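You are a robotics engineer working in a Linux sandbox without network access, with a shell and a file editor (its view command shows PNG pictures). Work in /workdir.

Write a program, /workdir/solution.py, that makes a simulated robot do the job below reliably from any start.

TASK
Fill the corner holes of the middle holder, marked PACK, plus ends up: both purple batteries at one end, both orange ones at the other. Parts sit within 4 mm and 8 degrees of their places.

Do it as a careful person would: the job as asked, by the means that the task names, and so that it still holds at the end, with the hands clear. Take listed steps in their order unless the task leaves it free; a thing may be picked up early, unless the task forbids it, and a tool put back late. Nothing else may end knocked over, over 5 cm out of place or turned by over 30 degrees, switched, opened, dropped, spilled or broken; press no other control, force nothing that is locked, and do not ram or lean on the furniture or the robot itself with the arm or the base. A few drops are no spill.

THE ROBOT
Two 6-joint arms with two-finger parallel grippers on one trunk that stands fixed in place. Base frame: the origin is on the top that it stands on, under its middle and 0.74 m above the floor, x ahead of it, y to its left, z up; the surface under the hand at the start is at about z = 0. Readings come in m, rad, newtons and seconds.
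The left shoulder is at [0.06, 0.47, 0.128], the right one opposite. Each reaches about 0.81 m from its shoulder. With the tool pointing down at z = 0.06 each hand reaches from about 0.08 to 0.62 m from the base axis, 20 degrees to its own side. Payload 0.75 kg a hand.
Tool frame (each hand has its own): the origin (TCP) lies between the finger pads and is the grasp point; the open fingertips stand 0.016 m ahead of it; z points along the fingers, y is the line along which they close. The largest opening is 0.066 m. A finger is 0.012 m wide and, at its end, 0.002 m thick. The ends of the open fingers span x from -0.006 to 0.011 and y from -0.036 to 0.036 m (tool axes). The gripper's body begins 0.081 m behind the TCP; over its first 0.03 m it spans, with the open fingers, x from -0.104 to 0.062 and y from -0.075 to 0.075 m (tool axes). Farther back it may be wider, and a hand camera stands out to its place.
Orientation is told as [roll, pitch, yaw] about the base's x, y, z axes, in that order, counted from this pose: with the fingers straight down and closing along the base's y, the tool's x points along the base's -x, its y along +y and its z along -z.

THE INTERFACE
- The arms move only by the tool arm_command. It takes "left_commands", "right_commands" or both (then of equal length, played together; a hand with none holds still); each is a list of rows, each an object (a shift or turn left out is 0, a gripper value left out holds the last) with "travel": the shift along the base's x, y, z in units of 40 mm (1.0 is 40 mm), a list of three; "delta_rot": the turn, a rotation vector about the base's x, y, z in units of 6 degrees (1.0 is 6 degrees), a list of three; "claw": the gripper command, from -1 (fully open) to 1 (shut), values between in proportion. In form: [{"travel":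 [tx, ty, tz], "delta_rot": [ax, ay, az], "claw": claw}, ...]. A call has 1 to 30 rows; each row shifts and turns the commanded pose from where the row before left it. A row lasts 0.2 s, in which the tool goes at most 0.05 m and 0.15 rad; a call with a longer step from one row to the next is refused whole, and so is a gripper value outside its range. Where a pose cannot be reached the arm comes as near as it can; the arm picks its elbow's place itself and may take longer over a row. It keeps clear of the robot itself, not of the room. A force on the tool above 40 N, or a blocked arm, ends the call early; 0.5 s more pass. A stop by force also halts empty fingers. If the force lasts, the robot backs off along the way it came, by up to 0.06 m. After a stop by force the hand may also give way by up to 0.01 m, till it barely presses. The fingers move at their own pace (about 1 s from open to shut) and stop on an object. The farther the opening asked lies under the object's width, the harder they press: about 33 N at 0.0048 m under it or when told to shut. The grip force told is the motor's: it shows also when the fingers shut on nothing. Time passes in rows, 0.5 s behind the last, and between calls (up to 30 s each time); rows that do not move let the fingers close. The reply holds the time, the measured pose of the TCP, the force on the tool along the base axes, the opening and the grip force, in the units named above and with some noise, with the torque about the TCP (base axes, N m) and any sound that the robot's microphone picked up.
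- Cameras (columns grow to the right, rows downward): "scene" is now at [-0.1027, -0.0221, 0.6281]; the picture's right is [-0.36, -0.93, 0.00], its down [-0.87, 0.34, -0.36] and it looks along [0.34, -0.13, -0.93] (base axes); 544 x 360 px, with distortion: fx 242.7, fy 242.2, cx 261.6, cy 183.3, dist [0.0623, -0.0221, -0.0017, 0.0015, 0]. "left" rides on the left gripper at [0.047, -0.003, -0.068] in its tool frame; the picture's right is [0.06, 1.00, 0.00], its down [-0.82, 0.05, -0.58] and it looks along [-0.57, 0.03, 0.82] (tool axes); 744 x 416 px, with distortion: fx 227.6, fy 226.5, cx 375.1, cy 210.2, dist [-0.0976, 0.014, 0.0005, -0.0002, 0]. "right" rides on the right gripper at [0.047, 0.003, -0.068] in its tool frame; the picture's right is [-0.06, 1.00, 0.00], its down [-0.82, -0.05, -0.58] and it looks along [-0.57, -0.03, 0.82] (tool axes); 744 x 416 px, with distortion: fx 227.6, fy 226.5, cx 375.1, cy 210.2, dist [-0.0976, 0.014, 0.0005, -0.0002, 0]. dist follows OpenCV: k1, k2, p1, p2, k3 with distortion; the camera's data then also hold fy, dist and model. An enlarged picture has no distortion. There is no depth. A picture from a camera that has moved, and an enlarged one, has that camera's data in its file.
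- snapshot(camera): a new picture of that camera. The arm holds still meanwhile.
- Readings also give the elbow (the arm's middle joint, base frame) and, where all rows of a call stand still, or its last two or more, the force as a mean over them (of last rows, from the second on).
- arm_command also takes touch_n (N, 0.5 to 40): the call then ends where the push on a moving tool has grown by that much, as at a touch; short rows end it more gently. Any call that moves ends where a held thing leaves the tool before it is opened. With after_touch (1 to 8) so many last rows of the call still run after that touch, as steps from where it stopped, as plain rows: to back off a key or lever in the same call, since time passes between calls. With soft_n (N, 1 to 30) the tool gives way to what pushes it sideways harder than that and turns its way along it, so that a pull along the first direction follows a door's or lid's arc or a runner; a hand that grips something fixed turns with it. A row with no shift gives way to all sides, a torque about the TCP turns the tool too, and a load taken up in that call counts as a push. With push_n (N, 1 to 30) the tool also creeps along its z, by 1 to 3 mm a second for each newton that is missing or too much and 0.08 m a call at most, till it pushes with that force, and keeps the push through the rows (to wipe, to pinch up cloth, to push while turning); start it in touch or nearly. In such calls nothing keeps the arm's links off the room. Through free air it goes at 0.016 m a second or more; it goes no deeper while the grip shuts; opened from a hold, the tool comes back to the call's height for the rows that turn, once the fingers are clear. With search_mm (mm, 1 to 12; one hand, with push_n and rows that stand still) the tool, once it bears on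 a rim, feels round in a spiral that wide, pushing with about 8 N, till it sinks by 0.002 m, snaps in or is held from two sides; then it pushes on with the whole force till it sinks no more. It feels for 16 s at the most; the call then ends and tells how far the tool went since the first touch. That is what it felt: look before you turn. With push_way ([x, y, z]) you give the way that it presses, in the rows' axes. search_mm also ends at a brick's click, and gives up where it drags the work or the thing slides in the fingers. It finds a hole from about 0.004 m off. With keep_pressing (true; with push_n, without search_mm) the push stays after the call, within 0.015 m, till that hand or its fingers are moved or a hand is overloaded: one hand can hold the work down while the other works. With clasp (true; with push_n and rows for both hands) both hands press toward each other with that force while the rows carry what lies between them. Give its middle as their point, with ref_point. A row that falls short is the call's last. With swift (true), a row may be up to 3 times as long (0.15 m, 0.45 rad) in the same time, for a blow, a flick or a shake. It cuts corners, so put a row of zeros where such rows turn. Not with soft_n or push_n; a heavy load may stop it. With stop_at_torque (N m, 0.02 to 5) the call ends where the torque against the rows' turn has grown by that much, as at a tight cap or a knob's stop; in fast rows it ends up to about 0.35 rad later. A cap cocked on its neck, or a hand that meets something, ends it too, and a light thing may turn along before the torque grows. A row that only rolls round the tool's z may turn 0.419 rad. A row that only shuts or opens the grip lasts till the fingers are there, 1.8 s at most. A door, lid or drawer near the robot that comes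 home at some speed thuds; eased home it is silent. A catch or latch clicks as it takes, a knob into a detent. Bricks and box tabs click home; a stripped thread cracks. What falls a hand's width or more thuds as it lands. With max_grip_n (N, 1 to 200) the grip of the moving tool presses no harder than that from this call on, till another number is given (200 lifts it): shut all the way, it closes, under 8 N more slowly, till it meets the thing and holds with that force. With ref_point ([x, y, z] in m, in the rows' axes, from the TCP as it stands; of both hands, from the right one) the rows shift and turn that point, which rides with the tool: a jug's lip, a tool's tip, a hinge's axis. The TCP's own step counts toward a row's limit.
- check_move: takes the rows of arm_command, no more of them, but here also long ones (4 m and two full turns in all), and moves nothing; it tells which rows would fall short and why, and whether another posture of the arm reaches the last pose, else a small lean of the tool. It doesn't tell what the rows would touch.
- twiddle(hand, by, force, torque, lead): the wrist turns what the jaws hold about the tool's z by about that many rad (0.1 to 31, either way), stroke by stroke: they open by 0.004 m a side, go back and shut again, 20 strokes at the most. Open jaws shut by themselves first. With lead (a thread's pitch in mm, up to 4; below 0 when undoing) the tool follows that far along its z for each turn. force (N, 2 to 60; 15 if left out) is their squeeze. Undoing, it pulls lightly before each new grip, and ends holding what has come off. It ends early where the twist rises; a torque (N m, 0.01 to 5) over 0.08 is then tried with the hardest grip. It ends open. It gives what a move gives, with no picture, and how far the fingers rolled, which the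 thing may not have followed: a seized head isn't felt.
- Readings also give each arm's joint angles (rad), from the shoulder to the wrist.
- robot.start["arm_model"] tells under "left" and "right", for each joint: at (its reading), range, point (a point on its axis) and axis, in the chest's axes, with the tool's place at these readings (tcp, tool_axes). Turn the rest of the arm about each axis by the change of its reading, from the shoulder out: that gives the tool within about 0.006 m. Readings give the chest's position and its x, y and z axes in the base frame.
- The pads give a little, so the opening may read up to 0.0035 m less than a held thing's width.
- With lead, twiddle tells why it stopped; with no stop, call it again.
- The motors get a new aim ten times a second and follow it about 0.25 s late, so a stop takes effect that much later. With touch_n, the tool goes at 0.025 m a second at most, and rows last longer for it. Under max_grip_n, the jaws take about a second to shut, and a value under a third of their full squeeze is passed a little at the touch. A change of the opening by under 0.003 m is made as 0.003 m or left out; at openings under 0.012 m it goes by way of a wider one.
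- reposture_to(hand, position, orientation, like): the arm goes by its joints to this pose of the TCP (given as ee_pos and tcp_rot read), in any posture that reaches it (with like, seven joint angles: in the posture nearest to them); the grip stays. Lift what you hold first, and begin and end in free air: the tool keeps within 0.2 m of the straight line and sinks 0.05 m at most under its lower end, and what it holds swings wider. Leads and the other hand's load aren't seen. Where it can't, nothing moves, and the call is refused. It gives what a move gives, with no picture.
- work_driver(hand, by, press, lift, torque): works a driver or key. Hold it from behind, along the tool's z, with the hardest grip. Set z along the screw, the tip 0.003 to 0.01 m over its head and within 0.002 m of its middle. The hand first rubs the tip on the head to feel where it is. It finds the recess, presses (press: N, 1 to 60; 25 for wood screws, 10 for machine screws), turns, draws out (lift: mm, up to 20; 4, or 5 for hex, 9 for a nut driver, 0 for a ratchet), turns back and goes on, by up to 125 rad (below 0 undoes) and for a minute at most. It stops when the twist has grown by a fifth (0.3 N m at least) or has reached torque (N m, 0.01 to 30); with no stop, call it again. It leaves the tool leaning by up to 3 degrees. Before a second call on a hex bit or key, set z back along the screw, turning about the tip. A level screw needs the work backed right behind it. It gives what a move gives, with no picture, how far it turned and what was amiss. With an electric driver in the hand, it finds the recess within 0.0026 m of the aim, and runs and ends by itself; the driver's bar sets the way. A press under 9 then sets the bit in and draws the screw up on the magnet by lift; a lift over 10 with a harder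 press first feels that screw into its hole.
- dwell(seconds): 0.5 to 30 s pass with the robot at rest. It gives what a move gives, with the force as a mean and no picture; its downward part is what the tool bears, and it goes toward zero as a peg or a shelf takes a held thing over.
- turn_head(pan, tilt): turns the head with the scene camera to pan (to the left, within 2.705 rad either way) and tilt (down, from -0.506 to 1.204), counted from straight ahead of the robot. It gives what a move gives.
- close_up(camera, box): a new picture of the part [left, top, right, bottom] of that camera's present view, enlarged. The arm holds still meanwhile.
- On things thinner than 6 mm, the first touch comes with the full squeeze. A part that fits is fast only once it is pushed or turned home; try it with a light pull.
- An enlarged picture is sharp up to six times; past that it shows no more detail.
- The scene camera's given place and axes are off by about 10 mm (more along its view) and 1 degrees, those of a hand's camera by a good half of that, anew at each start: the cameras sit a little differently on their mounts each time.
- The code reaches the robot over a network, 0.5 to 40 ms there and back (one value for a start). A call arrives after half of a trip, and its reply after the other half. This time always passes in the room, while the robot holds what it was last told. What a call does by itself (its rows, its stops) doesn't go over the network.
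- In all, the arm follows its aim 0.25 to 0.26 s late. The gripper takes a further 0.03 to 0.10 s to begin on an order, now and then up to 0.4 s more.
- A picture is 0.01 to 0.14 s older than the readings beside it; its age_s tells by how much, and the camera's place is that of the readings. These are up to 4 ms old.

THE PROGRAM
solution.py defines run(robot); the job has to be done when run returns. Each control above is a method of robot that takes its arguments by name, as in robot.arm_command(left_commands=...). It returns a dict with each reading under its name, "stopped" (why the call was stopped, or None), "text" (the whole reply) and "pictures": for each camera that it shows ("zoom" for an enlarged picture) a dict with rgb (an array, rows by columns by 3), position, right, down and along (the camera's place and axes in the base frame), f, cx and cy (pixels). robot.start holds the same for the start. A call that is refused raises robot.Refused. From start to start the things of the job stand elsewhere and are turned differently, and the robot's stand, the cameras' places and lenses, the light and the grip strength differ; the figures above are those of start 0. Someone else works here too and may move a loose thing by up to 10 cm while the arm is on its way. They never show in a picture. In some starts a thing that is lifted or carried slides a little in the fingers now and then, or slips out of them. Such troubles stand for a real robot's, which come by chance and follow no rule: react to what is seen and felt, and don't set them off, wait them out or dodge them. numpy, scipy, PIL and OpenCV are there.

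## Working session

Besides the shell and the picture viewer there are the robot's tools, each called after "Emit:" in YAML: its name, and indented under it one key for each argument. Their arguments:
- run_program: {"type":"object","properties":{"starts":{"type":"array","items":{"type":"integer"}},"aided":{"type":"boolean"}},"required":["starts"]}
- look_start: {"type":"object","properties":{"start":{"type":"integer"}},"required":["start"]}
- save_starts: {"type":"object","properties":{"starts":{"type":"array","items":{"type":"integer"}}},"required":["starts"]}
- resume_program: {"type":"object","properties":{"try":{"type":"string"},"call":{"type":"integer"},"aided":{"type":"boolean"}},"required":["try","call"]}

Start 0 reads:
t: 0.0
left_ee_pos: [0.3554, 0.2178, 0.2163]
left_tcp_rot: [0.009, 0.013, -0.005]
left_ft_force: [-0.6, -0.6, -0.6]
left_wrist_torque: [0.0, -0.02, -0.01]
left_gripper_width: 0.066
left_grip_force: 0.0
left_joint angles: [0.705, 0.106, 0.0, 1.477, 0.002, 1.573, 0.7]
left_elbow: [0.1299, 0.4111, 0.42]
right_ee_pos: [0.333, -0.1154, 0.2368]
right_tcp_rot: [-0.012, 0.008, 0.002]
right_ft_force: [-1.4, 0.0, -0.2]
right_wrist_torque: [0.01, -0.02, -0.04]
right_gripper_width: 0.066
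right_grip_force: 0.1
right_joint angles: [0.915, 0.332, 0.0, 1.091, 0.0, 1.733, 0.911]
right_elbow: [0.1538, -0.3481, 0.3921]
chest position: [-0.0001, 0.0, 0.128]
chest axes: [[1.0, -0.0004, 0.0], [0.0004, 1.0, 0.0], [0.0, 0.0, 1.0]]
head pan, tilt: [-0.37, 1.201]
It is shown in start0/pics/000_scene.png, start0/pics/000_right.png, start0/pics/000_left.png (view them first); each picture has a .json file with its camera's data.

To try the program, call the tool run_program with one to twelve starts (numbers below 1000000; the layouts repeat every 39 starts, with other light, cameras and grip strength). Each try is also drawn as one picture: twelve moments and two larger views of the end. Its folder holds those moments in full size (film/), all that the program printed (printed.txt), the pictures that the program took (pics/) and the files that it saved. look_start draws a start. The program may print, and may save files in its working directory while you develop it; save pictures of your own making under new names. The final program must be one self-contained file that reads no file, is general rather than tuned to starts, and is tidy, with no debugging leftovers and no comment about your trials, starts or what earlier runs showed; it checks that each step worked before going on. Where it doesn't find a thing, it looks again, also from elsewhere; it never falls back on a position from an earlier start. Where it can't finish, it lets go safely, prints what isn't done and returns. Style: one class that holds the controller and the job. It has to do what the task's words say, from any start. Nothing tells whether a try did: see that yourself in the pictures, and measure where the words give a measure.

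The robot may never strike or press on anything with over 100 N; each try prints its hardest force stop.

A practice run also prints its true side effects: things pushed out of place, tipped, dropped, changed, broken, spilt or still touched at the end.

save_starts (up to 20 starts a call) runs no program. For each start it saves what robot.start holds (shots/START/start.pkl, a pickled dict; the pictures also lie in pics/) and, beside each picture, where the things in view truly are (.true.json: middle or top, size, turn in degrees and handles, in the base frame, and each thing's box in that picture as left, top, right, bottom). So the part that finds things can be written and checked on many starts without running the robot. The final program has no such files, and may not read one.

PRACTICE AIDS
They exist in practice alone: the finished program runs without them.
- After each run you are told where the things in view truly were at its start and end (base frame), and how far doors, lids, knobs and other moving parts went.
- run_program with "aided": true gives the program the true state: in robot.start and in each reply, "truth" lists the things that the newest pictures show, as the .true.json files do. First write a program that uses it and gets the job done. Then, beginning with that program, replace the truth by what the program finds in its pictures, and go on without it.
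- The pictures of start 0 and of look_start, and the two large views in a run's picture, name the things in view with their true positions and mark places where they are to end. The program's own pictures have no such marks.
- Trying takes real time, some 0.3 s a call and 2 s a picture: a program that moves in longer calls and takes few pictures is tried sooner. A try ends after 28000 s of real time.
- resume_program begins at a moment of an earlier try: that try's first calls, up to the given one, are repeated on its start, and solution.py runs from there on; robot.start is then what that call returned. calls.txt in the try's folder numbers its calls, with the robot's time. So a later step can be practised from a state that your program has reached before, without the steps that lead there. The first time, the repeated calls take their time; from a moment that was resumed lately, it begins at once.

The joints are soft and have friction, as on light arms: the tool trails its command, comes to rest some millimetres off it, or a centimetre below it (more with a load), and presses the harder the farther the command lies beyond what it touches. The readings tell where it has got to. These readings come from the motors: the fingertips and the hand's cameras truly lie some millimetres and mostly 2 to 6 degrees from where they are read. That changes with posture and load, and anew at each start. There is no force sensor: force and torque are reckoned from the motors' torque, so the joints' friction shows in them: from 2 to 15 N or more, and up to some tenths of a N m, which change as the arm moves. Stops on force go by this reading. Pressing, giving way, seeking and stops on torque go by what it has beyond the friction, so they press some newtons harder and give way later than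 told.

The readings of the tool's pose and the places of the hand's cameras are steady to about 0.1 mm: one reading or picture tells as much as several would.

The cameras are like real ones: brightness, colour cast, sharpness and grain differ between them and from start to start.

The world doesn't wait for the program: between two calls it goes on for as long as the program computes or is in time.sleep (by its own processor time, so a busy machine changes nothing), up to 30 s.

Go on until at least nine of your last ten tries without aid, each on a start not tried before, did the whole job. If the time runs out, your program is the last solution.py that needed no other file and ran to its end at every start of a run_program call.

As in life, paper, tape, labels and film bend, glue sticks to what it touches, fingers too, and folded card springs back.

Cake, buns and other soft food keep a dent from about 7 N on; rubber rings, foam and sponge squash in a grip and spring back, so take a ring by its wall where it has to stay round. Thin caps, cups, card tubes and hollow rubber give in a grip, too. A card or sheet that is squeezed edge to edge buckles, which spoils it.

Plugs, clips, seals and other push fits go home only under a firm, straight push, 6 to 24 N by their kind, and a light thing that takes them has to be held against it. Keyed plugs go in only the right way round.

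```bash
cd /workdir; ls -laR . | head -60; cat start0/pics/*.json; nproc; free -g; python3 -c "import cv2, scipy, numpy; print(cv2.__version__, scipy.__version__, numpy.__version__)"
```

```text
.:
total 16
drwxr-xr-x  4 agent agent 4096 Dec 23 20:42 .
drwxr-xr-x 22 root  root  4096 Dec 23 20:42 ..
drwxr-xr-x  2 agent agent 4096 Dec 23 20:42 pics
drwxr-xr-x  3 agent agent 4096 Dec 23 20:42 start0

./pics:
total 8
drwxr-xr-x 2 agent agent 4096 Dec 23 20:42 .
drwxr-xr-x 4 agent agent 4096 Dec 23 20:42 ..

./start0:
total 12
drwxr-xr-x 3 agent agent 4096 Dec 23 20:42 .
drwxr-xr-x 4 agent agent 4096 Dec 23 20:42 ..
drwxr-xr-x 2 agent agent 4096 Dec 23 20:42 pics

./start0/pics:
total 956
drwxr-xr-x 2 agent agent   4096 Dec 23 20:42 .
drwxr-xr-x 3 agent agent   4096 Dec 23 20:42 ..
-rw-r--r-- 1 agent agent    274 Jan  1  1970 000_left.json
-rw-r--r-- 1 agent agent 314741 Jan  1  1970 000_left.png
-rw-r--r-- 1 agent agent    279 Jan  1  1970 000_right.json
-rw-r--r-- 1 agent agent 361743 Jan  1  1970 000_right.png
-rw-r--r-- 1 agent agent    279 Jan  1  1970 000_scene.json
-rw-r--r-- 1 agent agent 275239 Jan  1  1970 000_scene.png
{"position": [0.3085, 0.2154, 0.2837], "right": [-0.0563, 0.9983, 0.0099], "down": [0.824, 0.0409, 0.5651], "along": [0.5638, 0.0399, -0.825], "f": 227.6, "cx": 375.1, "cy": 210.2, "fy": 226.5, "dist": [-0.0976, 0.014, 0.0005, -0.0002, 0], "model": "radial", "age_s": 0.111}{"position": [0.2875, -0.1111, 0.3049], "right": [0.0562, 0.9984, -0.0117], "down": [0.8216, -0.0395, 0.5686], "along": [0.5673, -0.0417, -0.8225], "f": 227.6, "cx": 375.1, "cy": 210.2, "fy": 226.5, "dist": [-0.0976, 0.014, 0.0005, -0.0002, 0], "model": "radial", "age_s": 0.093}{"position": [-0.1027, -0.0221, 0.6281], "right": [-0.3613, -0.9324, 0.0], "down": [-0.8691, 0.3368, -0.3624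], "along": [0.3379, -0.1309, -0.932], "f": 242.7, "cx": 261.6, "cy": 183.3, "fy": 242.2, "dist": [0.0623, -0.0221, -0.0017, 0.0015, 0], "model": "radial", "age_s": 0.103}2
               total        used        free      shared  buff/cache   available
Mem:               3           0           3           0           0           3
Swap:              0           0           0
4.12.0 1.16.1 2.3.5
```

View /workdir/start0/pics/000_scene.png

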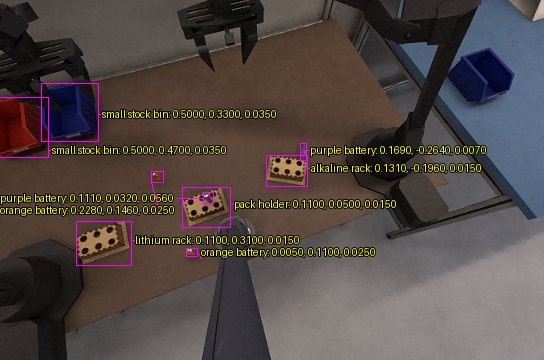

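View /workdir/start0/pics/000_right.png

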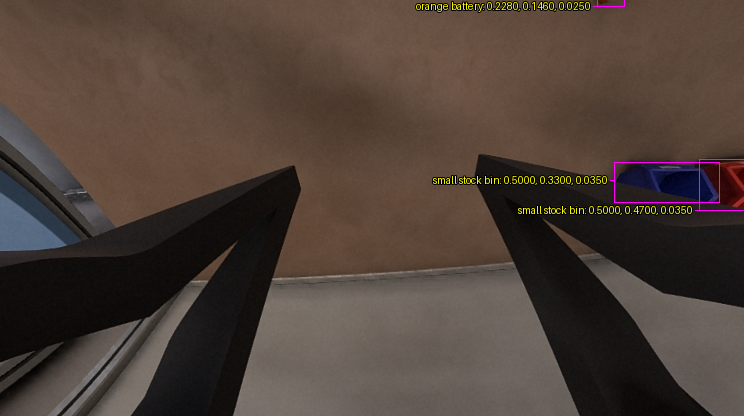

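View /workdir/start0/pics/000_left.png

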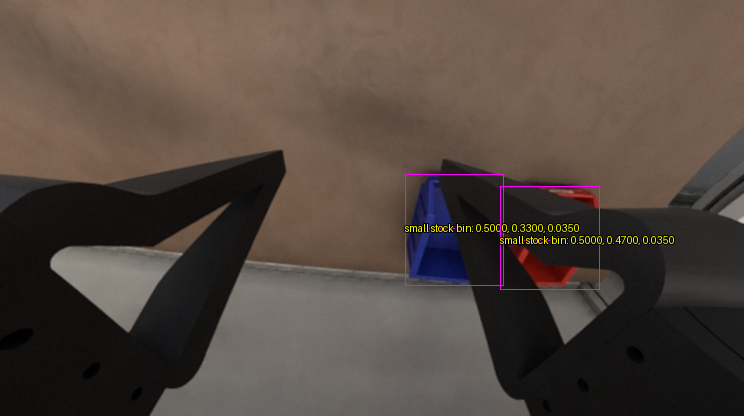

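Emit:
save_starts:
  starts: [0,1,2,3,4,5,6,7,8,9,10,11,12,13,14,15,16,17,18,19]

```text
shots/0: start.pkl, pics/000_scene.true.json, pics/000_right.true.json, pics/000_left.true.json
shots/1: start.pkl, pics/000_scene.true.json, pics/000_right.true.json, pics/000_left.true.json
shots/2: start.pkl, pics/000_scene.true.json, pics/000_right.true.json, pics/000_left.true.json
shots/3: start.pkl, pics/000_scene.true.json, pics/000_right.true.json, pics/000_left.true.json
shots/4: start.pkl, pics/000_scene.true.json, pics/000_right.true.json, pics/000_left.true.json
shots/5: start.pkl, pics/000_scene.true.json, pics/000_right.true.json, pics/000_left.true.json
shots/6: start.pkl, pics/000_scene.true.json, pics/000_right.true.json, pics/000_left.true.json
shots/7: start.pkl, pics/000_scene.true.json, pics/000_right.true.json, pics/000_left.true.json
shots/8: start.pkl, pics/000_scene.true.json, pics/000_right.true.json, pics/000_left.true.json
shots/9: start.pkl, pics/000_scene.true.json, pics/000_right.true.json, pics/000_left.true.json
shots/10: start.pkl, pics/000_scene.true.json, pics/000_right.true.json, pics/000_left.true.json
shots/11: start.pkl, pics/000_scene.true.json, pics/000_right.true.json, pics/000_left.true.json
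shots/12: start.pkl, pics/000_scene.true.json, pics/000_right.true.json, pics/000_left.true.json
shots/13: start.pkl, pics/000_scene.true.json, pics/000_right.true.json, pics/000_left.true.json
shots/14: start.pkl, pics/000_scene.true.json, pics/000_right.true.json, pics/000_left.true.json
shots/15: start.pkl, pics/000_scene.true.json, pics/000_right.true.json, pics/000_left.true.json
shots/16: start.pkl, pics/000_scene.true.json, pics/000_right.true.json, pics/000_left.true.json
shots/17: start.pkl, pics/000_scene.true.json, pics/000_right.true.json, pics/000_left.true.json
shots/18: start.pkl, pics/000_scene.true.json, pics/000_right.true.json, pics/000_left.true.json
shots/19: start.pkl, pics/000_scene.true.json, pics/000_right.true.json, pics/000_left.true.json
```

Emit:
look_start:
  start: 1

```text
t: 0.0
left_ee_pos: [0.2834, 0.3518, 0.2724]
left_tcp_rot: [0.007, 0.01, -0.002]
left_ft_force: [-1.1, 0.1, -0.4]
left_wrist_torque: [0.03, -0.01, 0.0]
left_gripper_width: 0.0659
left_grip_force: 0.0
left_joint angles: [0.487, -0.333, 0.0, 1.768, -0.002, 1.721, 0.485]
left_elbow: [0.023, 0.49, 0.431]
right_ee_pos: [0.2885, -0.0085, 0.2144]
right_tcp_rot: [-0.015, 0.007, 0.004]
right_ft_force: [0.4, -0.1, 0.2]
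right_wrist_torque: [-0.01, 0.04, -0.03]
right_gripper_width: 0.0659
right_grip_force: 0.0
right_joint angles: [1.112, 0.658, 0.0, 0.625, 0.0, 1.876, 1.107]
right_elbow: [0.1621, -0.263, 0.3289]
chest position: [0.0, 0.0002, 0.1281]
chest axes: [[1.0, 0.0, 0.0], [0.0, 1.0, 0.0], [0.0, 0.0, 1.0]]
head pan, tilt: [-0.293, 1.201]
pictures: runs/002_start1/pics/000_scene.png, runs/002_start1/pics/000_right.png, runs/002_start1/pics/000_left.png
```

Emit:
save_starts:
  starts: [20,21,22,23,24,25,26,27,28,29,30,31,32,33,34,35,36,37,38,39]

```text
shots/20: start.pkl, pics/000_scene.true.json, pics/000_right.true.json, pics/000_left.true.json
shots/21: start.pkl, pics/000_scene.true.json, pics/000_right.true.json, pics/000_left.true.json
shots/22: start.pkl, pics/000_scene.true.json, pics/000_right.true.json, pics/000_left.true.json
shots/23: start.pkl, pics/000_scene.true.json, pics/000_right.true.json, pics/000_left.true.json
shots/24: start.pkl, pics/000_scene.true.json, pics/000_right.true.json, pics/000_left.true.json
shots/25: start.pkl, pics/000_scene.true.json, pics/000_right.true.json, pics/000_left.true.json
shots/26: start.pkl, pics/000_scene.true.json, pics/000_right.true.json, pics/000_left.true.json
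shots/27: start.pkl, pics/000_scene.true.json, pics/000_right.true.json, pics/000_left.true.json
shots/28: start.pkl, pics/000_scene.true.json, pics/000_right.true.json, pics/000_left.true.json
shots/29: start.pkl, pics/000_scene.true.json, pics/000_right.true.json, pics/000_left.true.json
shots/30: start.pkl, pics/000_scene.true.json, pics/000_right.true.json, pics/000_left.true.json
shots/31: start.pkl, pics/000_scene.true.json, pics/000_right.true.json, pics/000_left.true.json
shots/32: start.pkl, pics/000_scene.true.json, pics/000_right.true.json, pics/000_left.true.json
shots/33: start.pkl, pics/000_scene.true.json, pics/000_right.true.json, pics/000_left.true.json
shots/34: start.pkl, pics/000_scene.true.json, pics/000_right.true.json, pics/000_left.true.json
shots/35: start.pkl, pics/000_scene.true.json, pics/000_right.true.json, pics/000_left.true.json
shots/36: start.pkl, pics/000_scene.true.json, pics/000_right.true.json, pics/000_left.true.json
shots/37: start.pkl, pics/000_scene.true.json, pics/000_right.true.json, pics/000_left.true.json
shots/38: start.pkl, pics/000_scene.true.json, pics/000_right.true.json, pics/000_left.true.json
shots/39: start.pkl, pics/000_scene.true.json, pics/000_right.true.json, pics/000_left.true.json
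```

View /workdir/runs/002_start1/pics/000_scene.png

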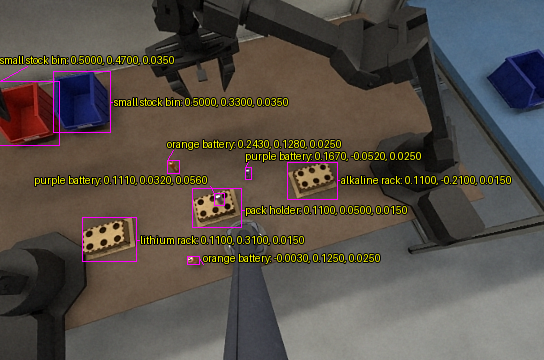

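```bash
cd /workdir; cat shots/0/pics/000_scene.true.json; echo; python3 -c "
import pickle
s=pickle.load(open('shots/0/start.pkl','rb'))
for k,v in s.items():
    if k=='pictures':
        for c,p in v.items(): print(c,{a:(b if a!='rgb' else b.shape) for a,b in p.items()})
    else: print(k,':',v)
"
```

```text
{"time_s": 0.0, "things": [{"name": "purple battery", "centre": [0.111, 0.032, 0.056], "size": [0.014, 0.014, 0.05], "yaw": -70.0, "tilt": 0, "foot_top_z": [0.03, 0.081], "box": [203, 192, 213, 203]}, {"name": "purple battery", "centre": [0.169, -0.264, 0.007], "size": [0.014, 0.014, 0.05], "yaw": -119.0, "tilt": 90, "foot_top_z": [-0.001, 0.015], "box": [300, 143, 306, 160]}, {"name": "orange battery", "centre": [0.228, 0.146, 0.025], "size": [0.014, 0.014, 0.05], "yaw": 41.0, "tilt": 0, "foot_top_z": [0.0, 0.051], "box": [151, 171, 163, 182]}, {"name": "orange battery", "centre": [0.005, 0.11, 0.025], "size": [0.014, 0.014, 0.05], "yaw": 47.0, "tilt": 0, "foot_top_z": [0.0, 0.051], "box": [186, 248, 197, 256]}, {"name": "small stock bin", "centre": [0.5, 0.33, 0.035], "size": [0.1, 0.14, 0.07], "yaw": -93.0, "tilt": 0, "foot_top_z": [0.0, 0.07], "box": [41, 83, 98, 141]}, {"name": "alkaline rack", "centre": [0.131, -0.196, 0.015], "size": [0.11, 0.075, 0.03], "yaw": -120.0, "tilt": 0, "foot_top_z": [0.0, 0.03], "box": [266, 155, 307, 186]}, {"name": "lithium rack", "centre": [0.11, 0.31, 0.015], "size": [0.11, 0.075, 0.03], "yaw": -90.0, "tilt": 0, "foot_top_z": [0.0, 0.03], "box": [76, 221, 131, 265]}, {"name": "small stock bin", "centre": [0.5, 0.47, 0.035], "size": [0.1, 0.14, 0.07], "yaw": -88.0, "tilt": 0, "foot_top_z": [0.0, 0.07], "box": [-18, 97, 48, 157]}, {"name": "pack holder", "centre": [0.11, 0.05, 0.015], "size": [0.11, 0.075, 0.03], "yaw": -90.0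, "tilt": 0, "foot_top_z": [0.0, 0.03], "box": [182, 187, 230, 227]}]}
stopped : None
text : t: 0.0
left_ee_pos: [0.3554, 0.2178, 0.2163]
left_tcp_rot: [0.009, 0.013, -0.005]
left_ft_force: [-0.6, -0.6, -0.6]
left_wrist_torque: [0.0, -0.02, -0.01]
left_gripper_width: 0.066
left_grip_force: 0.0
left_joint angles: [0.705, 0.106, 0.0, 1.477, 0.002, 1.573, 0.7]
left_elbow: [0.1299, 0.4111, 0.42]
right_ee_pos: [0.333, -0.1154, 0.2368]
right_tcp_rot: [-0.012, 0.008, 0.002]
right_ft_force: [-1.4, 0.0, -0.2]
right_wrist_torque: [0.01, -0.02, -0.04]
right_gripper_width: 0.066
right_grip_force: 0.1
right_joint angles: [0.915, 0.332, 0.0, 1.091, 0.0, 1.733, 0.911]
right_elbow: [0.1538, -0.3481, 0.3921]
chest position: [-0.0001, 0.0, 0.128]
chest axes: [[1.0, -0.0004, 0.0], [0.0004, 1.0, 0.0], [0.0, 0.0, 1.0]]
head pan, tilt: [-0.37, 1.201]
t : 0.0
left_ee_pos : [0.3554, 0.2178, 0.2163]
left_tcp_rot : [0.009, 0.013, -0.005]
left_ft_force : [-0.6, -0.6, -0.6]
left_wrist_torque : [0.0, -0.02, -0.01]
left_gripper_width : 0.066
left_grip_force : 0.0
left_joint angles : [0.705, 0.106, 0.0, 1.477, 0.002, 1.573, 0.7]
left_elbow : [0.1299, 0.4111, 0.42]
right_ee_pos : [0.333, -0.1154, 0.2368]
right_tcp_rot : [-0.012, 0.008, 0.002]
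right_ft_force : [-1.4, 0.0, -0.2]
right_wrist_torque : [0.01, -0.02, -0.04]
right_gripper_width : 0.066
right_grip_force : 0.1
right_joint angles : [0.915, 0.332, 0.0, 1.091, 0.0, 1.733, 0.911]
right_elbow : [0.1538, -0.3481, 0.3921]
chest position : [-0.0001, 0.0, 0.128]
chest axes : [[1.0, -0.0004, 0.0], [0.0004, 1.0, 0.0], [0.0, 0.0, 1.0]]
head pan, tilt : [-0.37, 1.201]
scene {'position': array([-0.1027, -0.0221,  0.6281]), 'right': array([-0.3613, -0.9324,  0.    ]), 'down': array([-0.8691,  0.3368, -0.3624]), 'along': array([ 0.3379, -0.1309, -0.932 ]), 'f': 242.7, 'cx': 261.6, 'cy': 183.3, 'fy': 242.2, 'dist': array([ 0.0623, -0.0221, -0.0017,  0.0015,  0.    ]), 'model': 'radial', 'age_s': 0.103, 'rgb': (360, 544, 3)}
right {'position': array([ 0.2875, -0.1111,  0.3049]), 'right': array([ 0.0562,  0.9984, -0.0117]), 'down': array([ 0.8216, -0.0395,  0.5686]), 'along': array([ 0.5673, -0.0417, -0.8225]), 'f': 227.6, 'cx': 375.1, 'cy': 210.2, 'fy': 226.5, 'dist': array([-0.0976,  0.014 ,  0.0005, -0.0002,  0.    ]), 'model': 'radial', 'age_s': 0.093, 'rgb': (416, 744, 3)}
left {'position': array([0.3085, 0.2154, 0.2837]), 'right': array([-0.0563,  0.9983,  0.0099]), 'down': array([0.824 , 0.0409, 0.5651]), 'along': array([ 0.5638,  0.0399, -0.825 ]), 'f': 227.6, 'cx': 375.1, 'cy': 210.2, 'fy': 226.5, 'dist': array([-0.0976,  0.014 ,  0.0005, -0.0002,  0.    ]), 'model': 'radial', 'age_s': 0.111, 'rgb': (416, 744, 3)}
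arm_model : {'left': {'at': [0.70546, 0.10734, 0.0, 1.47707, 0.00192, 1.57254, 0.70023], 'range': [[-3.05433, 3.05433], [-1.81514, 1.22173], [0.0, 0.0], [0.03491, 3.10669], [-3.05433, 3.05433], [-1.8326, 2.19911], [-3.05433, 3.05433]], 'point': [[0.06, 0.47, -0.048], [0.06, 0.47, 0.0], [0.06, 0.47, 0.0], [0.1295, 0.4108, 0.2919], [0.2818, 0.2811, 0.2892], [0.3579, 0.2163, 0.2879], [0.3566, 0.2172, 0.1832]], 'axis': [[0.0, 0.0, -1.0], [0.6484, 0.7613, 0.0], [0.0, 0.0, 0.0], [0.6484, 0.7613, 0.0], [-0.7613, 0.6483, 0.0135], [0.6483, 0.7613, -0.002], [0.0129, -0.0084, 0.9999]], 'slides': [False, False, False, False, False, False, False], 'tcp': [0.3554, 0.218, 0.0882], 'tool_axes': [[-0.9999, 0.0043, 0.0122], [0.0044, 1.0, 0.0083], [-0.0121, 0.0084, -0.9999]]}, 'right': {'at': [0.9149, 0.33214, 0.0, 1.09066, -0.00035, 1.73381, 0.91124], 'range': [[-3.05433, 3.05433], [-1.81514, 1.22173], [0.0, 0.0], [0.03491, 3.10669], [-3.05433, 3.05433], [-1.8326, 2.19911], [-3.05433, 3.05433]], 'point': [[0.06, -0.47, -0.048], [0.06, -0.47, 0.0], [0.06, -0.47, 0.0], [0.154, -0.3479, 0.2642], [0.2746, -0.1911, 0.2937], [0.335, -0.1127, 0.3085], [0.334, -0.114, 0.2037]], 'axis': [[0.0, 0.0, 1.0], [-0.7925, 0.6099, 0.0], [0.0, 0.0, 0.0], [-0.7925, 0.6099, 0.0], [0.6032, 0.7838, 0.1475], [-0.7925, 0.6099, -0.0004], [-0.0088, -0.0121, -0.9999]], 'slides': [False, False, False, False, False, False, False], 'tcp': [0.3333, -0.1151, 0.1088], 'tool_axes': [[-1.0, -0.0027, 0.0081], [-0.0028, 0.9999, -0.0121], [-0.008, -0.0121, -0.9999]]}}
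```

```bash
cd /workdir; python3 -c "
import json,pickle
for s in range(40):
    T={}
    for c in ['scene','left','right']:
        for t in json.load(open(f'shots/{s}/pics/000_{c}.true.json'))['things']:
            T[(t['name'],tuple(t['centre']))]=t
    st=pickle.load(open(f'shots/{s}/start.pkl','rb'))
    print('==',s,st['head pan, tilt'],st['pictures']['scene']['position'],st['left_ee_pos'],st['right_ee_pos'])
    for k,t in sorted(T.items()):
        if 'bin' in k[0]: continue
        print('   ',t['name'],t['centre'],t['yaw'],t['tilt'],t['foot_top_z'],[ (k,v) for k,v in t.items() if k not in ('name','centre','yaw','tilt','foot_top_z','box','size')] or '')
"
```

```text
== 0 [-0.37, 1.201] [-0.1027 -0.0221  0.6281] [0.3554, 0.2178, 0.2163] [0.333, -0.1154, 0.2368]
    alkaline rack [0.131, -0.196, 0.015] -120.0 0 [0.0, 0.03] 
    lithium rack [0.11, 0.31, 0.015] -90.0 0 [0.0, 0.03] 
    orange battery [0.005, 0.11, 0.025] 47.0 0 [0.0, 0.051] 
    orange battery [0.228, 0.146, 0.025] 41.0 0 [0.0, 0.051] 
    pack holder [0.11, 0.05, 0.015] -90.0 0 [0.0, 0.03] 
    purple battery [0.111, 0.032, 0.056] -70.0 0 [0.03, 0.081] 
    purple battery [0.169, -0.264, 0.007] -119.0 90 [-0.001, 0.015] 
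== 1 [-0.293, 1.201] [-0.1012 -0.0177  0.6281] [0.2834, 0.3518, 0.2724] [0.2885, -0.0085, 0.2144]
    alkaline rack [0.11, -0.21, 0.015] -90.0 0 [0.0, 0.03] 
    lithium rack [0.11, 0.31, 0.015] -90.0 0 [0.0, 0.03] 
    orange battery [-0.003, 0.125, 0.025] 59.0 0 [0.0, 0.051] 
    orange battery [0.243, 0.128, 0.025] 77.0 0 [0.0, 0.051] 
    pack holder [0.11, 0.05, 0.015] -90.0 0 [0.0, 0.03] 
    purple battery [0.111, 0.032, 0.056] -70.0 0 [0.03, 0.081] 
    purple battery [0.167, -0.052, 0.025] 3.0 0 [0.0, 0.051] 
== 2 [-0.316, 1.201] [-0.1017 -0.019   0.6281] [0.3479, 0.0547, 0.2141] [0.2831, -0.2124, 0.3218]
    alkaline rack [0.11, -0.31, 0.015] -90.0 0 [0.0, 0.03] 
    lithium rack [0.11, 0.21, 0.015] -90.0 0 [0.0, 0.03] 
    orange battery [0.205, 0.045, 0.025] 176.0 0 [0.0, 0.051] 
    orange battery [0.219, -0.086, 0.025] -1.0 0 [0.0, 0.051] 
    pack holder [0.11, -0.05, 0.015] -90.0 0 [0.0, 0.03] 
    purple battery [0.111, -0.068, 0.056] -70.0 0 [0.03, 0.081] 
    purple battery [0.211, -0.139, 0.025] -169.0 0 [0.0, 0.051] 
== 3 [-0.005, 1.189] [-9.770e-02 -4.000e-04  6.288e-01] [0.3206, 0.1491, 0.2725] [0.324, -0.1374, 0.2156]
    alkaline rack [0.11, -0.31, 0.015] -90.0 0 [0.0, 0.03] 
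    lithium rack [0.11, 0.21, 0.015] -90.0 0 [0.0, 0.03] 
    orange battery [0.058, 0.13, 0.025] 99.0 0 [0.0, 0.051] 
    orange battery [0.248, 0.055, 0.025] 149.0 0 [0.0, 0.051] 
    pack holder [0.11, -0.05, 0.015] -90.0 0 [0.0, 0.03] 
    purple battery [0.111, -0.068, 0.056] -70.0 0 [0.03, 0.081] 
    purple battery [0.181, -0.036, 0.025] -151.0 0 [0.0, 0.051] 
== 4 [0.513, 1.201] [-0.1065  0.0301  0.6281] [0.3549, 0.2201, 0.238] [0.3472, -0.0602, 0.2146]
    alkaline rack [0.11, -0.31, 0.015] -90.0 0 [0.0, 0.03] 
    lithium rack [0.11, 0.21, 0.015] -90.0 0 [0.0, 0.03] 
    orange battery [0.089, 0.112, 0.025] -171.0 0 [0.0, 0.051] 
    orange battery [0.091, 0.3, 0.025] 8.0 0 [0.0, 0.051] 
    pack holder [0.11, -0.05, 0.015] -90.0 0 [0.0, 0.03] 
    purple battery [0.01, -0.19, 0.025] 35.0 0 [0.0, 0.051] 
    purple battery [0.111, -0.068, 0.056] -70.0 0 [0.03, 0.081] 
== 5 [0.442, 1.201] [-0.1045  0.0263  0.6281] [0.288, 0.3375, 0.2849] [0.3955, -0.4705, 0.2033]
    alkaline rack [0.11, -0.31, 0.015] -90.0 0 [0.0, 0.03] 
    lithium rack [0.229, 0.225, 0.015] -52.0 0 [0.0, 0.03] 
    orange battery [0.122, 0.313, 0.025] 141.0 0 [0.0, 0.051] 
    orange battery [0.211, 0.277, 0.028] -174.0 0 [0.003, 0.054] 
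    purple battery [0.031, -0.143, 0.025] -96.0 0 [0.0, 0.051] 
    purple battery [0.111, -0.068, 0.056] -70.0 0 [0.03, 0.081] 
== 6 [-0.101, 1.201] [-0.099  -0.0062  0.6281] [0.3968, 0.4711, 0.29] [0.3075, -0.4389, 0.2972]
    alkaline rack [0.11, -0.31, 0.015] -90.0 0 [0.0, 0.03] 
    orange battery [0.025, -0.083, 0.025] 13.0 0 [0.0, 0.051] 
    orange battery [0.031, 0.158, 0.025] -132.0 0 [0.0, 0.051] 
    purple battery [0.006, -0.145, 0.025] 55.0 0 [0.0, 0.051] 
    purple battery [0.111, -0.068, 0.056] -70.0 0 [0.03, 0.081] 
== 7 [0.234, 1.091] [-0.0913  0.0163  0.6353] [0.3279, 0.3094, 0.254] [0.3954, -0.4699, 0.2032]
    alkaline rack [0.11, -0.26, 0.015] -90.0 0 [0.0, 0.03] 
    lithium rack [0.11, 0.26, 0.015] -90.0 0 [0.0, 0.03] 
    orange battery [0.014, 0.237, 0.025] -115.0 0 [0.0, 0.051] 
    orange battery [0.182, 0.159, 0.025] -113.0 0 [0.0, 0.051] 
    pack holder [0.11, 0.0, 0.015] -90.0 0 [0.0, 0.03] 
    purple battery [0.111, -0.018, 0.056] -70.0 0 [0.03, 0.081] 
    purple battery [0.196, -0.105, 0.025] -155.0 0 [0.0, 0.051] 
== 8 [-0.131, 1.199] [-0.099  -0.0079  0.6283] [0.3691, 0.1938, 0.2158] [0.3465, -0.067, 0.2147]
    alkaline rack [0.11, -0.21, 0.015] -90.0 0 [0.0, 0.03] 
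    lithium rack [0.11, 0.31, 0.015] -90.0 0 [0.0, 0.03] 
    orange battery [0.037, 0.13, 0.025] -106.0 0 [0.0, 0.051] 
    orange battery [0.208, 0.134, 0.025] -142.0 0 [0.0, 0.051] 
    pack holder [0.11, 0.05, 0.015] -90.0 0 [0.0, 0.03] 
    purple battery [0.029, -0.269, 0.025] 46.0 0 [0.0, 0.051] 
    purple battery [0.111, 0.032, 0.056] -70.0 0 [0.03, 0.081] 
== 9 [0.377, 1.201] [-0.103   0.0226  0.6282] [0.2624, 0.4037, 0.2949] [0.3959, -0.4708, 0.2034]
    alkaline rack [0.11, -0.21, 0.015] -90.0 0 [0.0, 0.03] 
    lithium rack [0.11, 0.31, 0.015] -90.0 0 [0.0, 0.03] 
    orange battery [0.008, 0.234, 0.025] -7.0 0 [0.0, 0.051] 
    orange battery [0.104, 0.213, 0.025] -50.0 0 [0.0, 0.051] 
    purple battery [0.111, 0.032, 0.056] -70.0 0 [0.03, 0.081] 
    purple battery [0.189, -0.18, 0.025] 122.0 0 [0.0, 0.051] 
== 10 [0.529, 1.201] [-0.107   0.031   0.6281] [0.3292, 0.1259, 0.2156] [0.3274, -0.1312, 0.2157]
    alkaline rack [0.11, -0.31, 0.015] -90.0 0 [0.0, 0.03] 
    lithium rack [0.11, 0.21, 0.015] -90.0 0 [0.0, 0.03] 
    orange battery [0.159, 0.09, 0.025] 176.0 0 [0.0, 0.051] 
    orange battery [0.167, 0.128, 0.025] -79.0 0 [0.0, 0.051] 
    pack holder [0.11, -0.05, 0.015] -90.0 0 [0.0, 0.03] 
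    purple battery [0.111, -0.068, 0.056] -70.0 0 [0.03, 0.081] 
    purple battery [0.248, -0.064, 0.025] 3.0 0 [0.0, 0.051] 
== 11 [0.141, 1.182] [-0.0973  0.0089  0.6285] [0.2615, 0.4082, 0.3013] [0.2886, 0.0072, 0.2156]
    alkaline rack [0.11, -0.26, 0.015] -90.0 0 [0.0, 0.03] 
    lithium rack [0.11, 0.26, 0.015] -90.0 0 [0.0, 0.03] 
    orange battery [0.042, 0.324, 0.025] -1.0 0 [0.0, 0.051] 
    orange battery [0.046, 0.185, 0.025] -136.0 0 [0.0, 0.051] 
    pack holder [0.11, 0.0, 0.015] -90.0 0 [0.0, 0.03] 
    purple battery [0.042, -0.108, 0.025] 95.0 0 [0.0, 0.051] 
    purple battery [0.111, -0.018, 0.056] -70.0 0 [0.03, 0.081] 
== 12 [-0.372, 1.201] [-0.1029 -0.0222  0.6281] [0.345, 0.0713, 0.2148] [0.3072, -0.1732, 0.2537]
    alkaline rack [0.11, -0.31, 0.015] -90.0 0 [0.0, 0.03] 
    lithium rack [0.11, 0.21, 0.015] -90.0 0 [0.0, 0.03] 
    orange battery [0.003, 0.164, 0.025] -20.0 0 [0.0, 0.051] 
    orange battery [0.238, 0.024, 0.025] 159.0 0 [0.0, 0.051] 
    pack holder [0.11, -0.05, 0.015] -90.0 0 [0.0, 0.03] 
    purple battery [0.111, -0.068, 0.056] -70.0 0 [0.03, 0.081] 
    purple battery [0.245, -0.188, 0.025] 167.0 0 [0.0, 0.051] 
== 13 [0.0, 1.201] [-9.860e-02  1.000e-04  6.281e-01] [0.3964, 0.4695, 0.2453] [0.3542, -0.4048, 0.2514]
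    alkaline rack [0.11, -0.31, 0.015] -90.0 0 [0.0, 0.03] 
    orange battery [0.039, -0.085, 0.025] -63.0 0 [0.0, 0.051] 
    orange battery [0.3, 0.162, 0.025] -43.0 0 [0.0, 0.051] 
    purple battery [0.048, -0.22, 0.025] -98.0 0 [0.0, 0.051] 
    purple battery [0.111, -0.068, 0.056] -70.0 0 [0.03, 0.081] 
== 14 [0.166, 1.094] [-0.0905  0.0117  0.6351] [0.3498, 0.2287, 0.2166] [0.2812, -0.062, 0.2583]
    alkaline rack [0.11, -0.31, 0.015] -90.0 0 [0.0, 0.03] 
    lithium rack [0.11, 0.21, 0.015] -90.0 0 [0.0, 0.03] 
    orange battery [0.021, 0.199, 0.025] -85.0 0 [0.0, 0.051] 
    orange battery [0.243, 0.164, 0.025] 23.0 0 [0.0, 0.051] 
    pack holder [0.11, -0.05, 0.015] -90.0 0 [0.0, 0.03] 
    purple battery [0.111, -0.068, 0.056] -70.0 0 [0.03, 0.081] 
    purple battery [0.219, -0.055, 0.025] 54.0 0 [0.0, 0.051] 
== 15 [0.185, 1.091] [-0.0905  0.013   0.6353] [0.3883, 0.3068, 0.2163] [0.2889, -0.0161, 0.2146]
    alkaline rack [0.11, -0.21, 0.015] -90.0 0 [0.0, 0.03] 
    lithium rack [0.11, 0.31, 0.015] -90.0 0 [0.0, 0.03] 
    orange battery [0.182, 0.068, 0.025] -110.0 0 [0.0, 0.051] 
    orange battery [0.211, 0.325, 0.025] -142.0 0 [0.0, 0.051] 
    pack holder [0.11, 0.05, 0.015] -90.0 0 [0.0, 0.03] 
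    purple battery [0.111, 0.032, 0.056] -70.0 0 [0.03, 0.081] 
    purple battery [0.188, -0.225, 0.025] -176.0 0 [0.0, 0.051] 
== 16 [-0.089, 1.157] [-0.0952 -0.0057  0.6308] [0.2862, 0.3052, 0.328] [0.2875, -0.0199, 0.2146]
    alkaline rack [0.11, -0.26, 0.015] -90.0 0 [0.0, 0.03] 
    lithium rack [0.11, 0.26, 0.015] -90.0 0 [0.0, 0.03] 
    orange battery [0.033, 0.218, 0.025] 6.0 0 [0.0, 0.051] 
    orange battery [0.213, 0.216, 0.025] -130.0 0 [0.0, 0.051] 
    pack holder [0.11, 0.0, 0.015] -90.0 0 [0.0, 0.03] 
    purple battery [0.03, -0.231, 0.025] -93.0 0 [0.0, 0.051] 
    purple battery [0.111, -0.018, 0.056] -70.0 0 [0.03, 0.081] 
== 17 [-0.166, 1.077] [-0.0891 -0.0119  0.6363] [0.3346, 0.1103, 0.2157] [0.3269, -0.1323, 0.2157]
    alkaline rack [0.11, -0.31, 0.015] -90.0 0 [0.0, 0.03] 
    lithium rack [0.11, 0.21, 0.015] -90.0 0 [0.0, 0.03] 
    orange battery [0.109, 0.071, 0.025] -161.0 0 [0.0, 0.051] 
    orange battery [0.283, 0.269, 0.025] 122.0 0 [0.0, 0.051] 
    pack holder [0.11, -0.05, 0.015] -90.0 0 [0.0, 0.03] 
    purple battery [0.042, -0.257, 0.025] 81.0 0 [0.0, 0.051] 
    purple battery [0.111, -0.068, 0.056] -70.0 0 [0.03, 0.081] 
== 18 [0.089, 1.201] [-0.0989  0.0056  0.6281] [0.2922, 0.1991, 0.3069] [0.341, -0.0865, 0.2147]
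    alkaline rack [0.11, -0.31, 0.015] -90.0 0 [0.0, 0.03] 
    lithium rack [0.11, 0.21, 0.015] -90.0 0 [0.0, 0.03] 
    orange battery [-0.001, 0.308, 0.025] -27.0 0 [0.0, 0.051] 
    orange battery [0.183, 0.131, 0.025] -12.0 0 [0.0, 0.051] 
    pack holder [0.11, -0.05, 0.015] -90.0 0 [0.0, 0.03] 
    purple battery [0.111, -0.068, 0.056] -70.0 0 [0.03, 0.081] 
    purple battery [0.143, -0.201, 0.025] 111.0 0 [0.0, 0.051] 
== 19 [0.731, 1.201] [-0.1143  0.041   0.6281] [0.2678, 0.3828, 0.302] [0.3957, -0.4704, 0.2033]
    alkaline rack [0.11, -0.31, 0.015] -90.0 0 [0.0, 0.03] 
    lithium rack [0.11, 0.21, 0.015] -90.0 0 [0.0, 0.03] 
    orange battery [0.027, 0.277, 0.025] -33.0 0 [0.0, 0.051] 
    orange battery [0.066, 0.342, 0.025] 23.0 0 [0.0, 0.051] 
    purple battery [0.111, -0.068, 0.056] -70.0 0 [0.03, 0.081] 
    purple battery [0.219, -0.028, 0.025] -171.0 0 [0.0, 0.051] 
== 20 [0.339, 1.201] [-0.1021  0.0205  0.6281] [0.3522, 0.2234, 0.2162] [0.3424, -0.0858, 0.2151]
    alkaline rack [0.11, -0.31, 0.015] -90.0 0 [0.0, 0.03] 
    lithium rack [0.11, 0.21, 0.015] -90.0 0 [0.0, 0.03] 
    orange battery [0.037, 0.26, 0.025] 140.0 0 [0.0, 0.051] 
    orange battery [0.13, 0.098, 0.025] -95.0 0 [0.0, 0.051] 
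    pack holder [0.11, -0.05, 0.015] -90.0 0 [0.0, 0.03] 
    purple battery [0.111, -0.068, 0.056] -70.0 0 [0.03, 0.081] 
    purple battery [0.222, -0.15, 0.025] 20.0 0 [0.0, 0.051] 
== 21 [0.089, 1.201] [-0.0989  0.0055  0.6282] [0.2883, -0.009, 0.2134] [0.3388, -0.3913, 0.2788]
    alkaline rack [0.11, -0.31, 0.015] -90.0 0 [0.0, 0.03] 
    lithium rack [0.11, 0.21, 0.015] -90.0 0 [0.0, 0.03] 
    orange battery [0.103, -0.134, 0.025] -73.0 0 [0.0, 0.051] 
    orange battery [0.13, 0.113, 0.025] 79.0 0 [0.0, 0.051] 
    pack holder [0.11, -0.05, 0.015] -90.0 0 [0.0, 0.03] 
    purple battery [0.073, -0.2, 0.025] 45.0 0 [0.0, 0.051] 
    purple battery [0.111, -0.068, 0.056] -70.0 0 [0.03, 0.081] 
== 22 [0.257, 1.059] [-0.0892  0.0187  0.6376] [0.3261, 0.4467, 0.2905] [0.3954, -0.4688, 0.2031]
    alkaline rack [0.11, -0.21, 0.015] -90.0 0 [0.0, 0.03] 
    lithium rack [0.11, 0.31, 0.015] -90.0 0 [0.0, 0.03] 
    orange battery [0.136, 0.152, 0.025] -105.0 0 [0.0, 0.051] 
    orange battery [0.205, 0.435, 0.025] 30.0 0 [0.0, 0.051] 
    purple battery [0.111, 0.032, 0.056] -70.0 0 [0.03, 0.081] 
    purple battery [0.227, 0.035, 0.025] 88.0 0 [0.0, 0.051] 
== 23 [0.386, 1.065] [-0.0925  0.0274  0.6372] [0.3327, 0.1157, 0.2153] [0.2703, -0.1015, 0.2651]
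    alkaline rack [0.11, -0.31, 0.015] -90.0 0 [0.0, 0.03] 
    lithium rack [0.11, 0.21, 0.015] -90.0 0 [0.0, 0.03] 
    orange battery [0.034, 0.252, 0.025] -3.0 0 [0.0, 0.051] 
    orange battery [0.306, 0.032, 0.025] 70.0 0 [0.0, 0.051] 
    pack holder [0.11, -0.05, 0.015] -90.0 0 [0.0, 0.03] 
    purple battery [0.111, -0.068, 0.056] -70.0 0 [0.03, 0.081] 
    purple battery [0.114, -0.198, 0.025] -95.0 0 [0.0, 0.051] 
== 24 [0.541, 1.197] [-0.1072  0.0318  0.6283] [0.3822, 0.4638, 0.2982] [0.2888, 0.0008, 0.2144]
    alkaline rack [0.11, -0.31, 0.015] -90.0 0 [0.0, 0.03] 
    lithium rack [0.11, 0.21, 0.015] -90.0 0 [0.0, 0.03] 
    orange battery [-0.003, 0.15, 0.025] 98.0 0 [0.0, 0.051] 
    orange battery [0.055, 0.323, 0.025] 135.0 0 [0.0, 0.051] 
    pack holder [0.11, -0.05, 0.015] -90.0 0 [0.0, 0.03] 
    purple battery [0.111, -0.068, 0.056] -70.0 0 [0.03, 0.081] 
    purple battery [0.136, -0.132, 0.025] 35.0 0 [0.0, 0.051] 
== 25 [0.309, 1.059] [-0.0902  0.0223  0.6376] [0.3482, 0.4077, 0.3164] [0.3955, -0.4691, 0.2036]
    alkaline rack [0.11, -0.21, 0.015] -90.0 0 [0.0, 0.03] 
    orange battery [0.034, 0.228, 0.028] 112.0 0 [0.003, 0.054] 
    orange battery [0.312, 0.342, 0.025] 101.0 0 [0.0, 0.051] 
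    purple battery [0.031, -0.103, 0.025] -167.0 0 [0.0, 0.051] 
    purple battery [0.111, 0.032, 0.056] -70.0 0 [0.03, 0.081] 
== 26 [-0.216, 1.051] [-0.0878 -0.0158  0.6382] [0.3464, 0.0678, 0.2383] [0.3162, -0.1573, 0.26]
    alkaline rack [0.11, -0.31, 0.015] -90.0 0 [0.0, 0.03] 
    lithium rack [0.11, 0.21, 0.015] -90.0 0 [0.0, 0.03] 
    orange battery [0.114, 0.068, 0.025] 169.0 0 [0.0, 0.051] 
    orange battery [0.257, 0.317, 0.025] -73.0 0 [0.0, 0.051] 
    pack holder [0.11, -0.05, 0.015] -90.0 0 [0.0, 0.03] 
    purple battery [0.02, -0.335, 0.025] -4.0 0 [0.0, 0.051] 
    purple battery [0.111, -0.068, 0.056] -70.0 0 [0.03, 0.081] 
== 27 [0.01, 1.1] [-0.09    0.0007  0.6347] [0.3616, 0.4407, 0.2792] [0.3955, -0.4705, 0.2032]
    alkaline rack [0.11, -0.21, 0.015] -90.0 0 [0.0, 0.03] 
    lithium rack [0.11, 0.31, 0.015] -90.0 0 [0.0, 0.03] 
    orange battery [0.037, 0.272, 0.025] 90.0 0 [0.0, 0.051] 
    orange battery [0.105, 0.173, 0.025] -79.0 0 [0.0, 0.051] 
    purple battery [0.111, 0.032, 0.056] -70.0 0 [0.03, 0.081] 
    purple battery [0.185, -0.226, 0.025] -38.0 0 [0.0, 0.051] 
== 28 [0.527, 1.201] [-0.1069  0.031   0.6281] [0.3159, 0.4839, 0.264] [0.3955, -0.4695, 0.2032]
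    alkaline rack [0.11, -0.21, 0.015] -90.0 0 [0.0, 0.03] 
    lithium rack [0.11, 0.31, 0.015] -90.0 0 [0.0, 0.03] 
    orange battery [0.069, 0.201, 0.025] 138.0 0 [0.0, 0.051] 
    orange battery [0.152, 0.146, 0.025] -64.0 0 [0.0, 0.051] 
    purple battery [0.065, -0.112, 0.025] -146.0 0 [0.0, 0.051] 
    purple battery [0.111, 0.032, 0.056] -70.0 0 [0.03, 0.081] 
== 29 [0.515, 0.969] [-0.0879  0.0408  0.6407] [0.3075, 0.2831, 0.316] [0.2885, -0.0089, 0.2141]
    alkaline rack [0.11, -0.21, 0.015] -90.0 0 [0.0, 0.03] 
    lithium rack [0.11, 0.31, 0.015] -90.0 0 [0.0, 0.03] 
    orange battery [0.141, 0.183, 0.025] -28.0 0 [0.0, 0.051] 
    orange battery [0.181, 0.126, 0.025] 124.0 0 [0.0, 0.051] 
    pack holder [0.11, 0.05, 0.015] -90.0 0 [0.0, 0.03] 
    purple battery [0.111, 0.032, 0.056] -70.0 0 [0.03, 0.081] 
    purple battery [0.192, -0.129, 0.025] -46.0 0 [0.0, 0.051] 
== 30 [0.262, 1.201] [-0.1007  0.0159  0.6281] [0.3469, 0.0622, 0.2148] [0.338, -0.2462, 0.2172]
    alkaline rack [0.11, -0.31, 0.015] -90.0 0 [0.0, 0.03] 
    lithium rack [0.11, 0.21, 0.015] -90.0 0 [0.0, 0.03] 
    orange battery [0.199, -0.018, 0.025] -29.0 0 [0.0, 0.051] 
    orange battery [0.229, 0.161, 0.025] -153.0 0 [0.0, 0.051] 
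    pack holder [0.11, -0.05, 0.015] -90.0 0 [0.0, 0.03] 
    purple battery [0.086, -0.178, 0.025] 34.0 0 [0.0, 0.051] 
    purple battery [0.111, -0.068, 0.056] -70.0 0 [0.03, 0.081] 
== 31 [-0.208, 1.201] [-0.1    -0.0126  0.6281] [0.3077, 0.2839, 0.2745] [0.2884, -0.0106, 0.2141]
    alkaline rack [0.11, -0.31, 0.015] -90.0 0 [0.0, 0.03] 
    lithium rack [0.11, 0.21, 0.015] -90.0 0 [0.0, 0.03] 
    orange battery [0.186, 0.266, 0.025] 76.0 0 [0.0, 0.051] 
    orange battery [0.19, 0.349, 0.025] -167.0 0 [0.0, 0.051] 
    pack holder [0.11, -0.05, 0.015] -90.0 0 [0.0, 0.03] 
    purple battery [0.006, -0.31, 0.025] -175.0 0 [0.0, 0.051] 
    purple battery [0.111, -0.068, 0.056] -70.0 0 [0.03, 0.081] 
== 32 [0.239, 1.201] [-0.1003  0.0145  0.6281] [0.3366, 0.4315, 0.3014] [0.3957, -0.4703, 0.2037]
    alkaline rack [0.11, -0.21, 0.015] -90.0 0 [0.0, 0.03] 
    lithium rack [0.11, 0.31, 0.015] -90.0 0 [0.0, 0.03] 
    orange battery [0.062, 0.17, 0.025] 112.0 0 [0.0, 0.051] 
    orange battery [0.185, 0.27, 0.025] -63.0 0 [0.0, 0.051] 
    purple battery [0.111, 0.032, 0.056] -70.0 0 [0.03, 0.081] 
    purple battery [0.152, -0.114, 0.025] 88.0 0 [0.0, 0.051] 
== 33 [-0.033, 1.201] [-0.0986 -0.002   0.6282] [0.3458, 0.234, 0.2168] [0.3326, -0.1172, 0.2473]
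    alkaline rack [0.11, -0.21, 0.015] -90.0 0 [0.0, 0.03] 
    lithium rack [0.11, 0.31, 0.015] -90.0 0 [0.0, 0.03] 
    orange battery [0.173, 0.004, 0.025] -94.0 0 [0.0, 0.051] 
    orange battery [0.242, 0.133, 0.025] 30.0 0 [0.0, 0.051] 
    pack holder [0.11, 0.05, 0.015] -90.0 0 [0.0, 0.03] 
    purple battery [0.04, -0.153, 0.025] -177.0 0 [0.0, 0.051] 
    purple battery [0.111, 0.032, 0.056] -70.0 0 [0.03, 0.081] 
== 34 [-0.145, 1.129] [-0.0932 -0.0097  0.6327] [0.2987, 0.1894, 0.2867] [0.3487, -0.0533, 0.2142]
    alkaline rack [0.11, -0.21, 0.015] -90.0 0 [0.0, 0.03] 
    lithium rack [0.11, 0.31, 0.015] -90.0 0 [0.0, 0.03] 
    orange battery [0.117, 0.201, 0.025] 16.0 0 [0.0, 0.051] 
    orange battery [0.243, 0.144, 0.025] 170.0 0 [0.0, 0.051] 
    pack holder [0.11, 0.05, 0.015] -90.0 0 [0.0, 0.03] 
    purple battery [0.111, 0.032, 0.056] -70.0 0 [0.03, 0.081] 
    purple battery [0.249, -0.261, 0.025] -28.0 0 [0.0, 0.051] 
== 35 [-0.279, 1.201] [-0.101  -0.0169  0.6281] [0.2883, 0.0122, 0.2143] [0.3117, -0.3232, 0.2805]
    alkaline rack [0.11, -0.26, 0.015] -90.0 0 [0.0, 0.03] 
    lithium rack [0.11, 0.26, 0.015] -90.0 0 [0.0, 0.03] 
    orange battery [0.209, -0.124, 0.025] -162.0 0 [0.0, 0.051] 
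    orange battery [0.253, 0.007, 0.025] 111.0 0 [0.0, 0.051] 
    pack holder [0.11, 0.0, 0.015] -90.0 0 [0.0, 0.03] 
    purple battery [0.066, -0.133, 0.025] 12.0 0 [0.0, 0.051] 
    purple battery [0.111, -0.018, 0.056] -70.0 0 [0.03, 0.081] 
== 36 [0.367, 1.162] [-0.0996  0.0232  0.6304] [0.3473, 0.3349, 0.2661] [0.3955, -0.47, 0.2036]
    alkaline rack [0.11, -0.21, 0.015] -90.0 0 [0.0, 0.03] 
    lithium rack [0.11, 0.31, 0.015] -90.0 0 [0.0, 0.03] 
    orange battery [0.069, 0.174, 0.025] -166.0 0 [0.0, 0.051] 
    orange battery [0.188, 0.152, 0.025] 78.0 0 [0.0, 0.051] 
    purple battery [0.103, -0.12, 0.025] -18.0 0 [0.0, 0.051] 
    purple battery [0.111, 0.032, 0.056] -70.0 0 [0.03, 0.081] 
== 37 [0.007, 1.225] [-1.009e-01  5.000e-04  6.266e-01] [0.3083, 0.173, 0.2773] [0.336, -0.1056, 0.2148]
    alkaline rack [0.11, -0.26, 0.015] -90.0 0 [0.0, 0.03] 
    lithium rack [0.11, 0.26, 0.015] -90.0 0 [0.0, 0.03] 
    orange battery [0.086, 0.098, 0.025] 75.0 0 [0.0, 0.051] 
    orange battery [0.138, 0.094, 0.025] -60.0 0 [0.0, 0.051] 
    pack holder [0.11, 0.0, 0.015] -90.0 0 [0.0, 0.03] 
    purple battery [0.056, -0.11, 0.025] -58.0 0 [0.0, 0.051] 
    purple battery [0.111, -0.018, 0.056] -70.0 0 [0.03, 0.081] 
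== 38 [0.122, 1.11] [-0.0913  0.0084  0.634 ] [0.2813, 0.2147, 0.3166] [0.3517, -0.0342, 0.2142]
    alkaline rack [0.11, -0.21, 0.015] -90.0 0 [0.0, 0.03] 
    lithium rack [0.11, 0.31, 0.015] -90.0 0 [0.0, 0.03] 
    orange battery [0.08, 0.186, 0.025] 45.0 0 [0.0, 0.051] 
    orange battery [0.15, 0.227, 0.025] 78.0 0 [0.0, 0.051] 
    pack holder [0.11, 0.05, 0.015] -90.0 0 [0.0, 0.03] 
    purple battery [0.111, 0.032, 0.056] -70.0 0 [0.03, 0.081] 
    purple battery [0.119, -0.294, 0.025] -93.0 0 [0.0, 0.051] 
== 39 [-0.286, 1.201] [-0.1011 -0.0172  0.6281] [0.3643, 0.2026, 0.2164] [0.2805, -0.0672, 0.2431]
    alkaline rack [0.131, -0.196, 0.015] -120.0 0 [0.0, 0.03] 
    lithium rack [0.11, 0.31, 0.015] -90.0 0 [0.0, 0.03] 
    orange battery [0.005, 0.11, 0.025] 47.0 0 [0.0, 0.051] 
    orange battery [0.228, 0.146, 0.025] 41.0 0 [0.0, 0.051] 
    pack holder [0.11, 0.05, 0.015] -90.0 0 [0.0, 0.03] 
    purple battery [0.111, 0.032, 0.056] -70.0 0 [0.03, 0.081] 
    purple battery [0.169, -0.264, 0.007] -119.0 90 [-0.001, 0.015] 
```

```bash
cd /workdir; cat > solution.py <<'E'
import numpy as np, pickle
def run(robot):
    out=[]
    print(robot.start['text'])
    r=robot.turn_head(pan=0.0,tilt=1.204); print(r['text']); print(r.keys(), r['pictures'].keys())
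    r=robot.snapshot(camera='scene'); print(r['text']); out.append(r)
    p=r['pictures']['scene']
    import cv2
    def proj(P):
        R=np.array([p['right'],p['down'],p['along']]); q=R@(np.array(P)-p['position'])
        return p['cx']+p['f']*q[0]/q[2], p['cy']+p['f']*q[1]/q[2]
    for t in r['truth']:
        if 'bin' in t['name']: continue
        u,v=proj(t['centre'])
        z=robot.close_up(camera='scene',box=[int(u-45),int(v-30),int(u+45),int(v+30)])
        print(t, z['text'], {k:(v if k!='rgb' else v.shape) for k,v in z['pictures']['zoom'].items()})
        out.append(z)
    pickle.dump(out,open('out.pkl','wb'))
E
```

```text
(no output)
```

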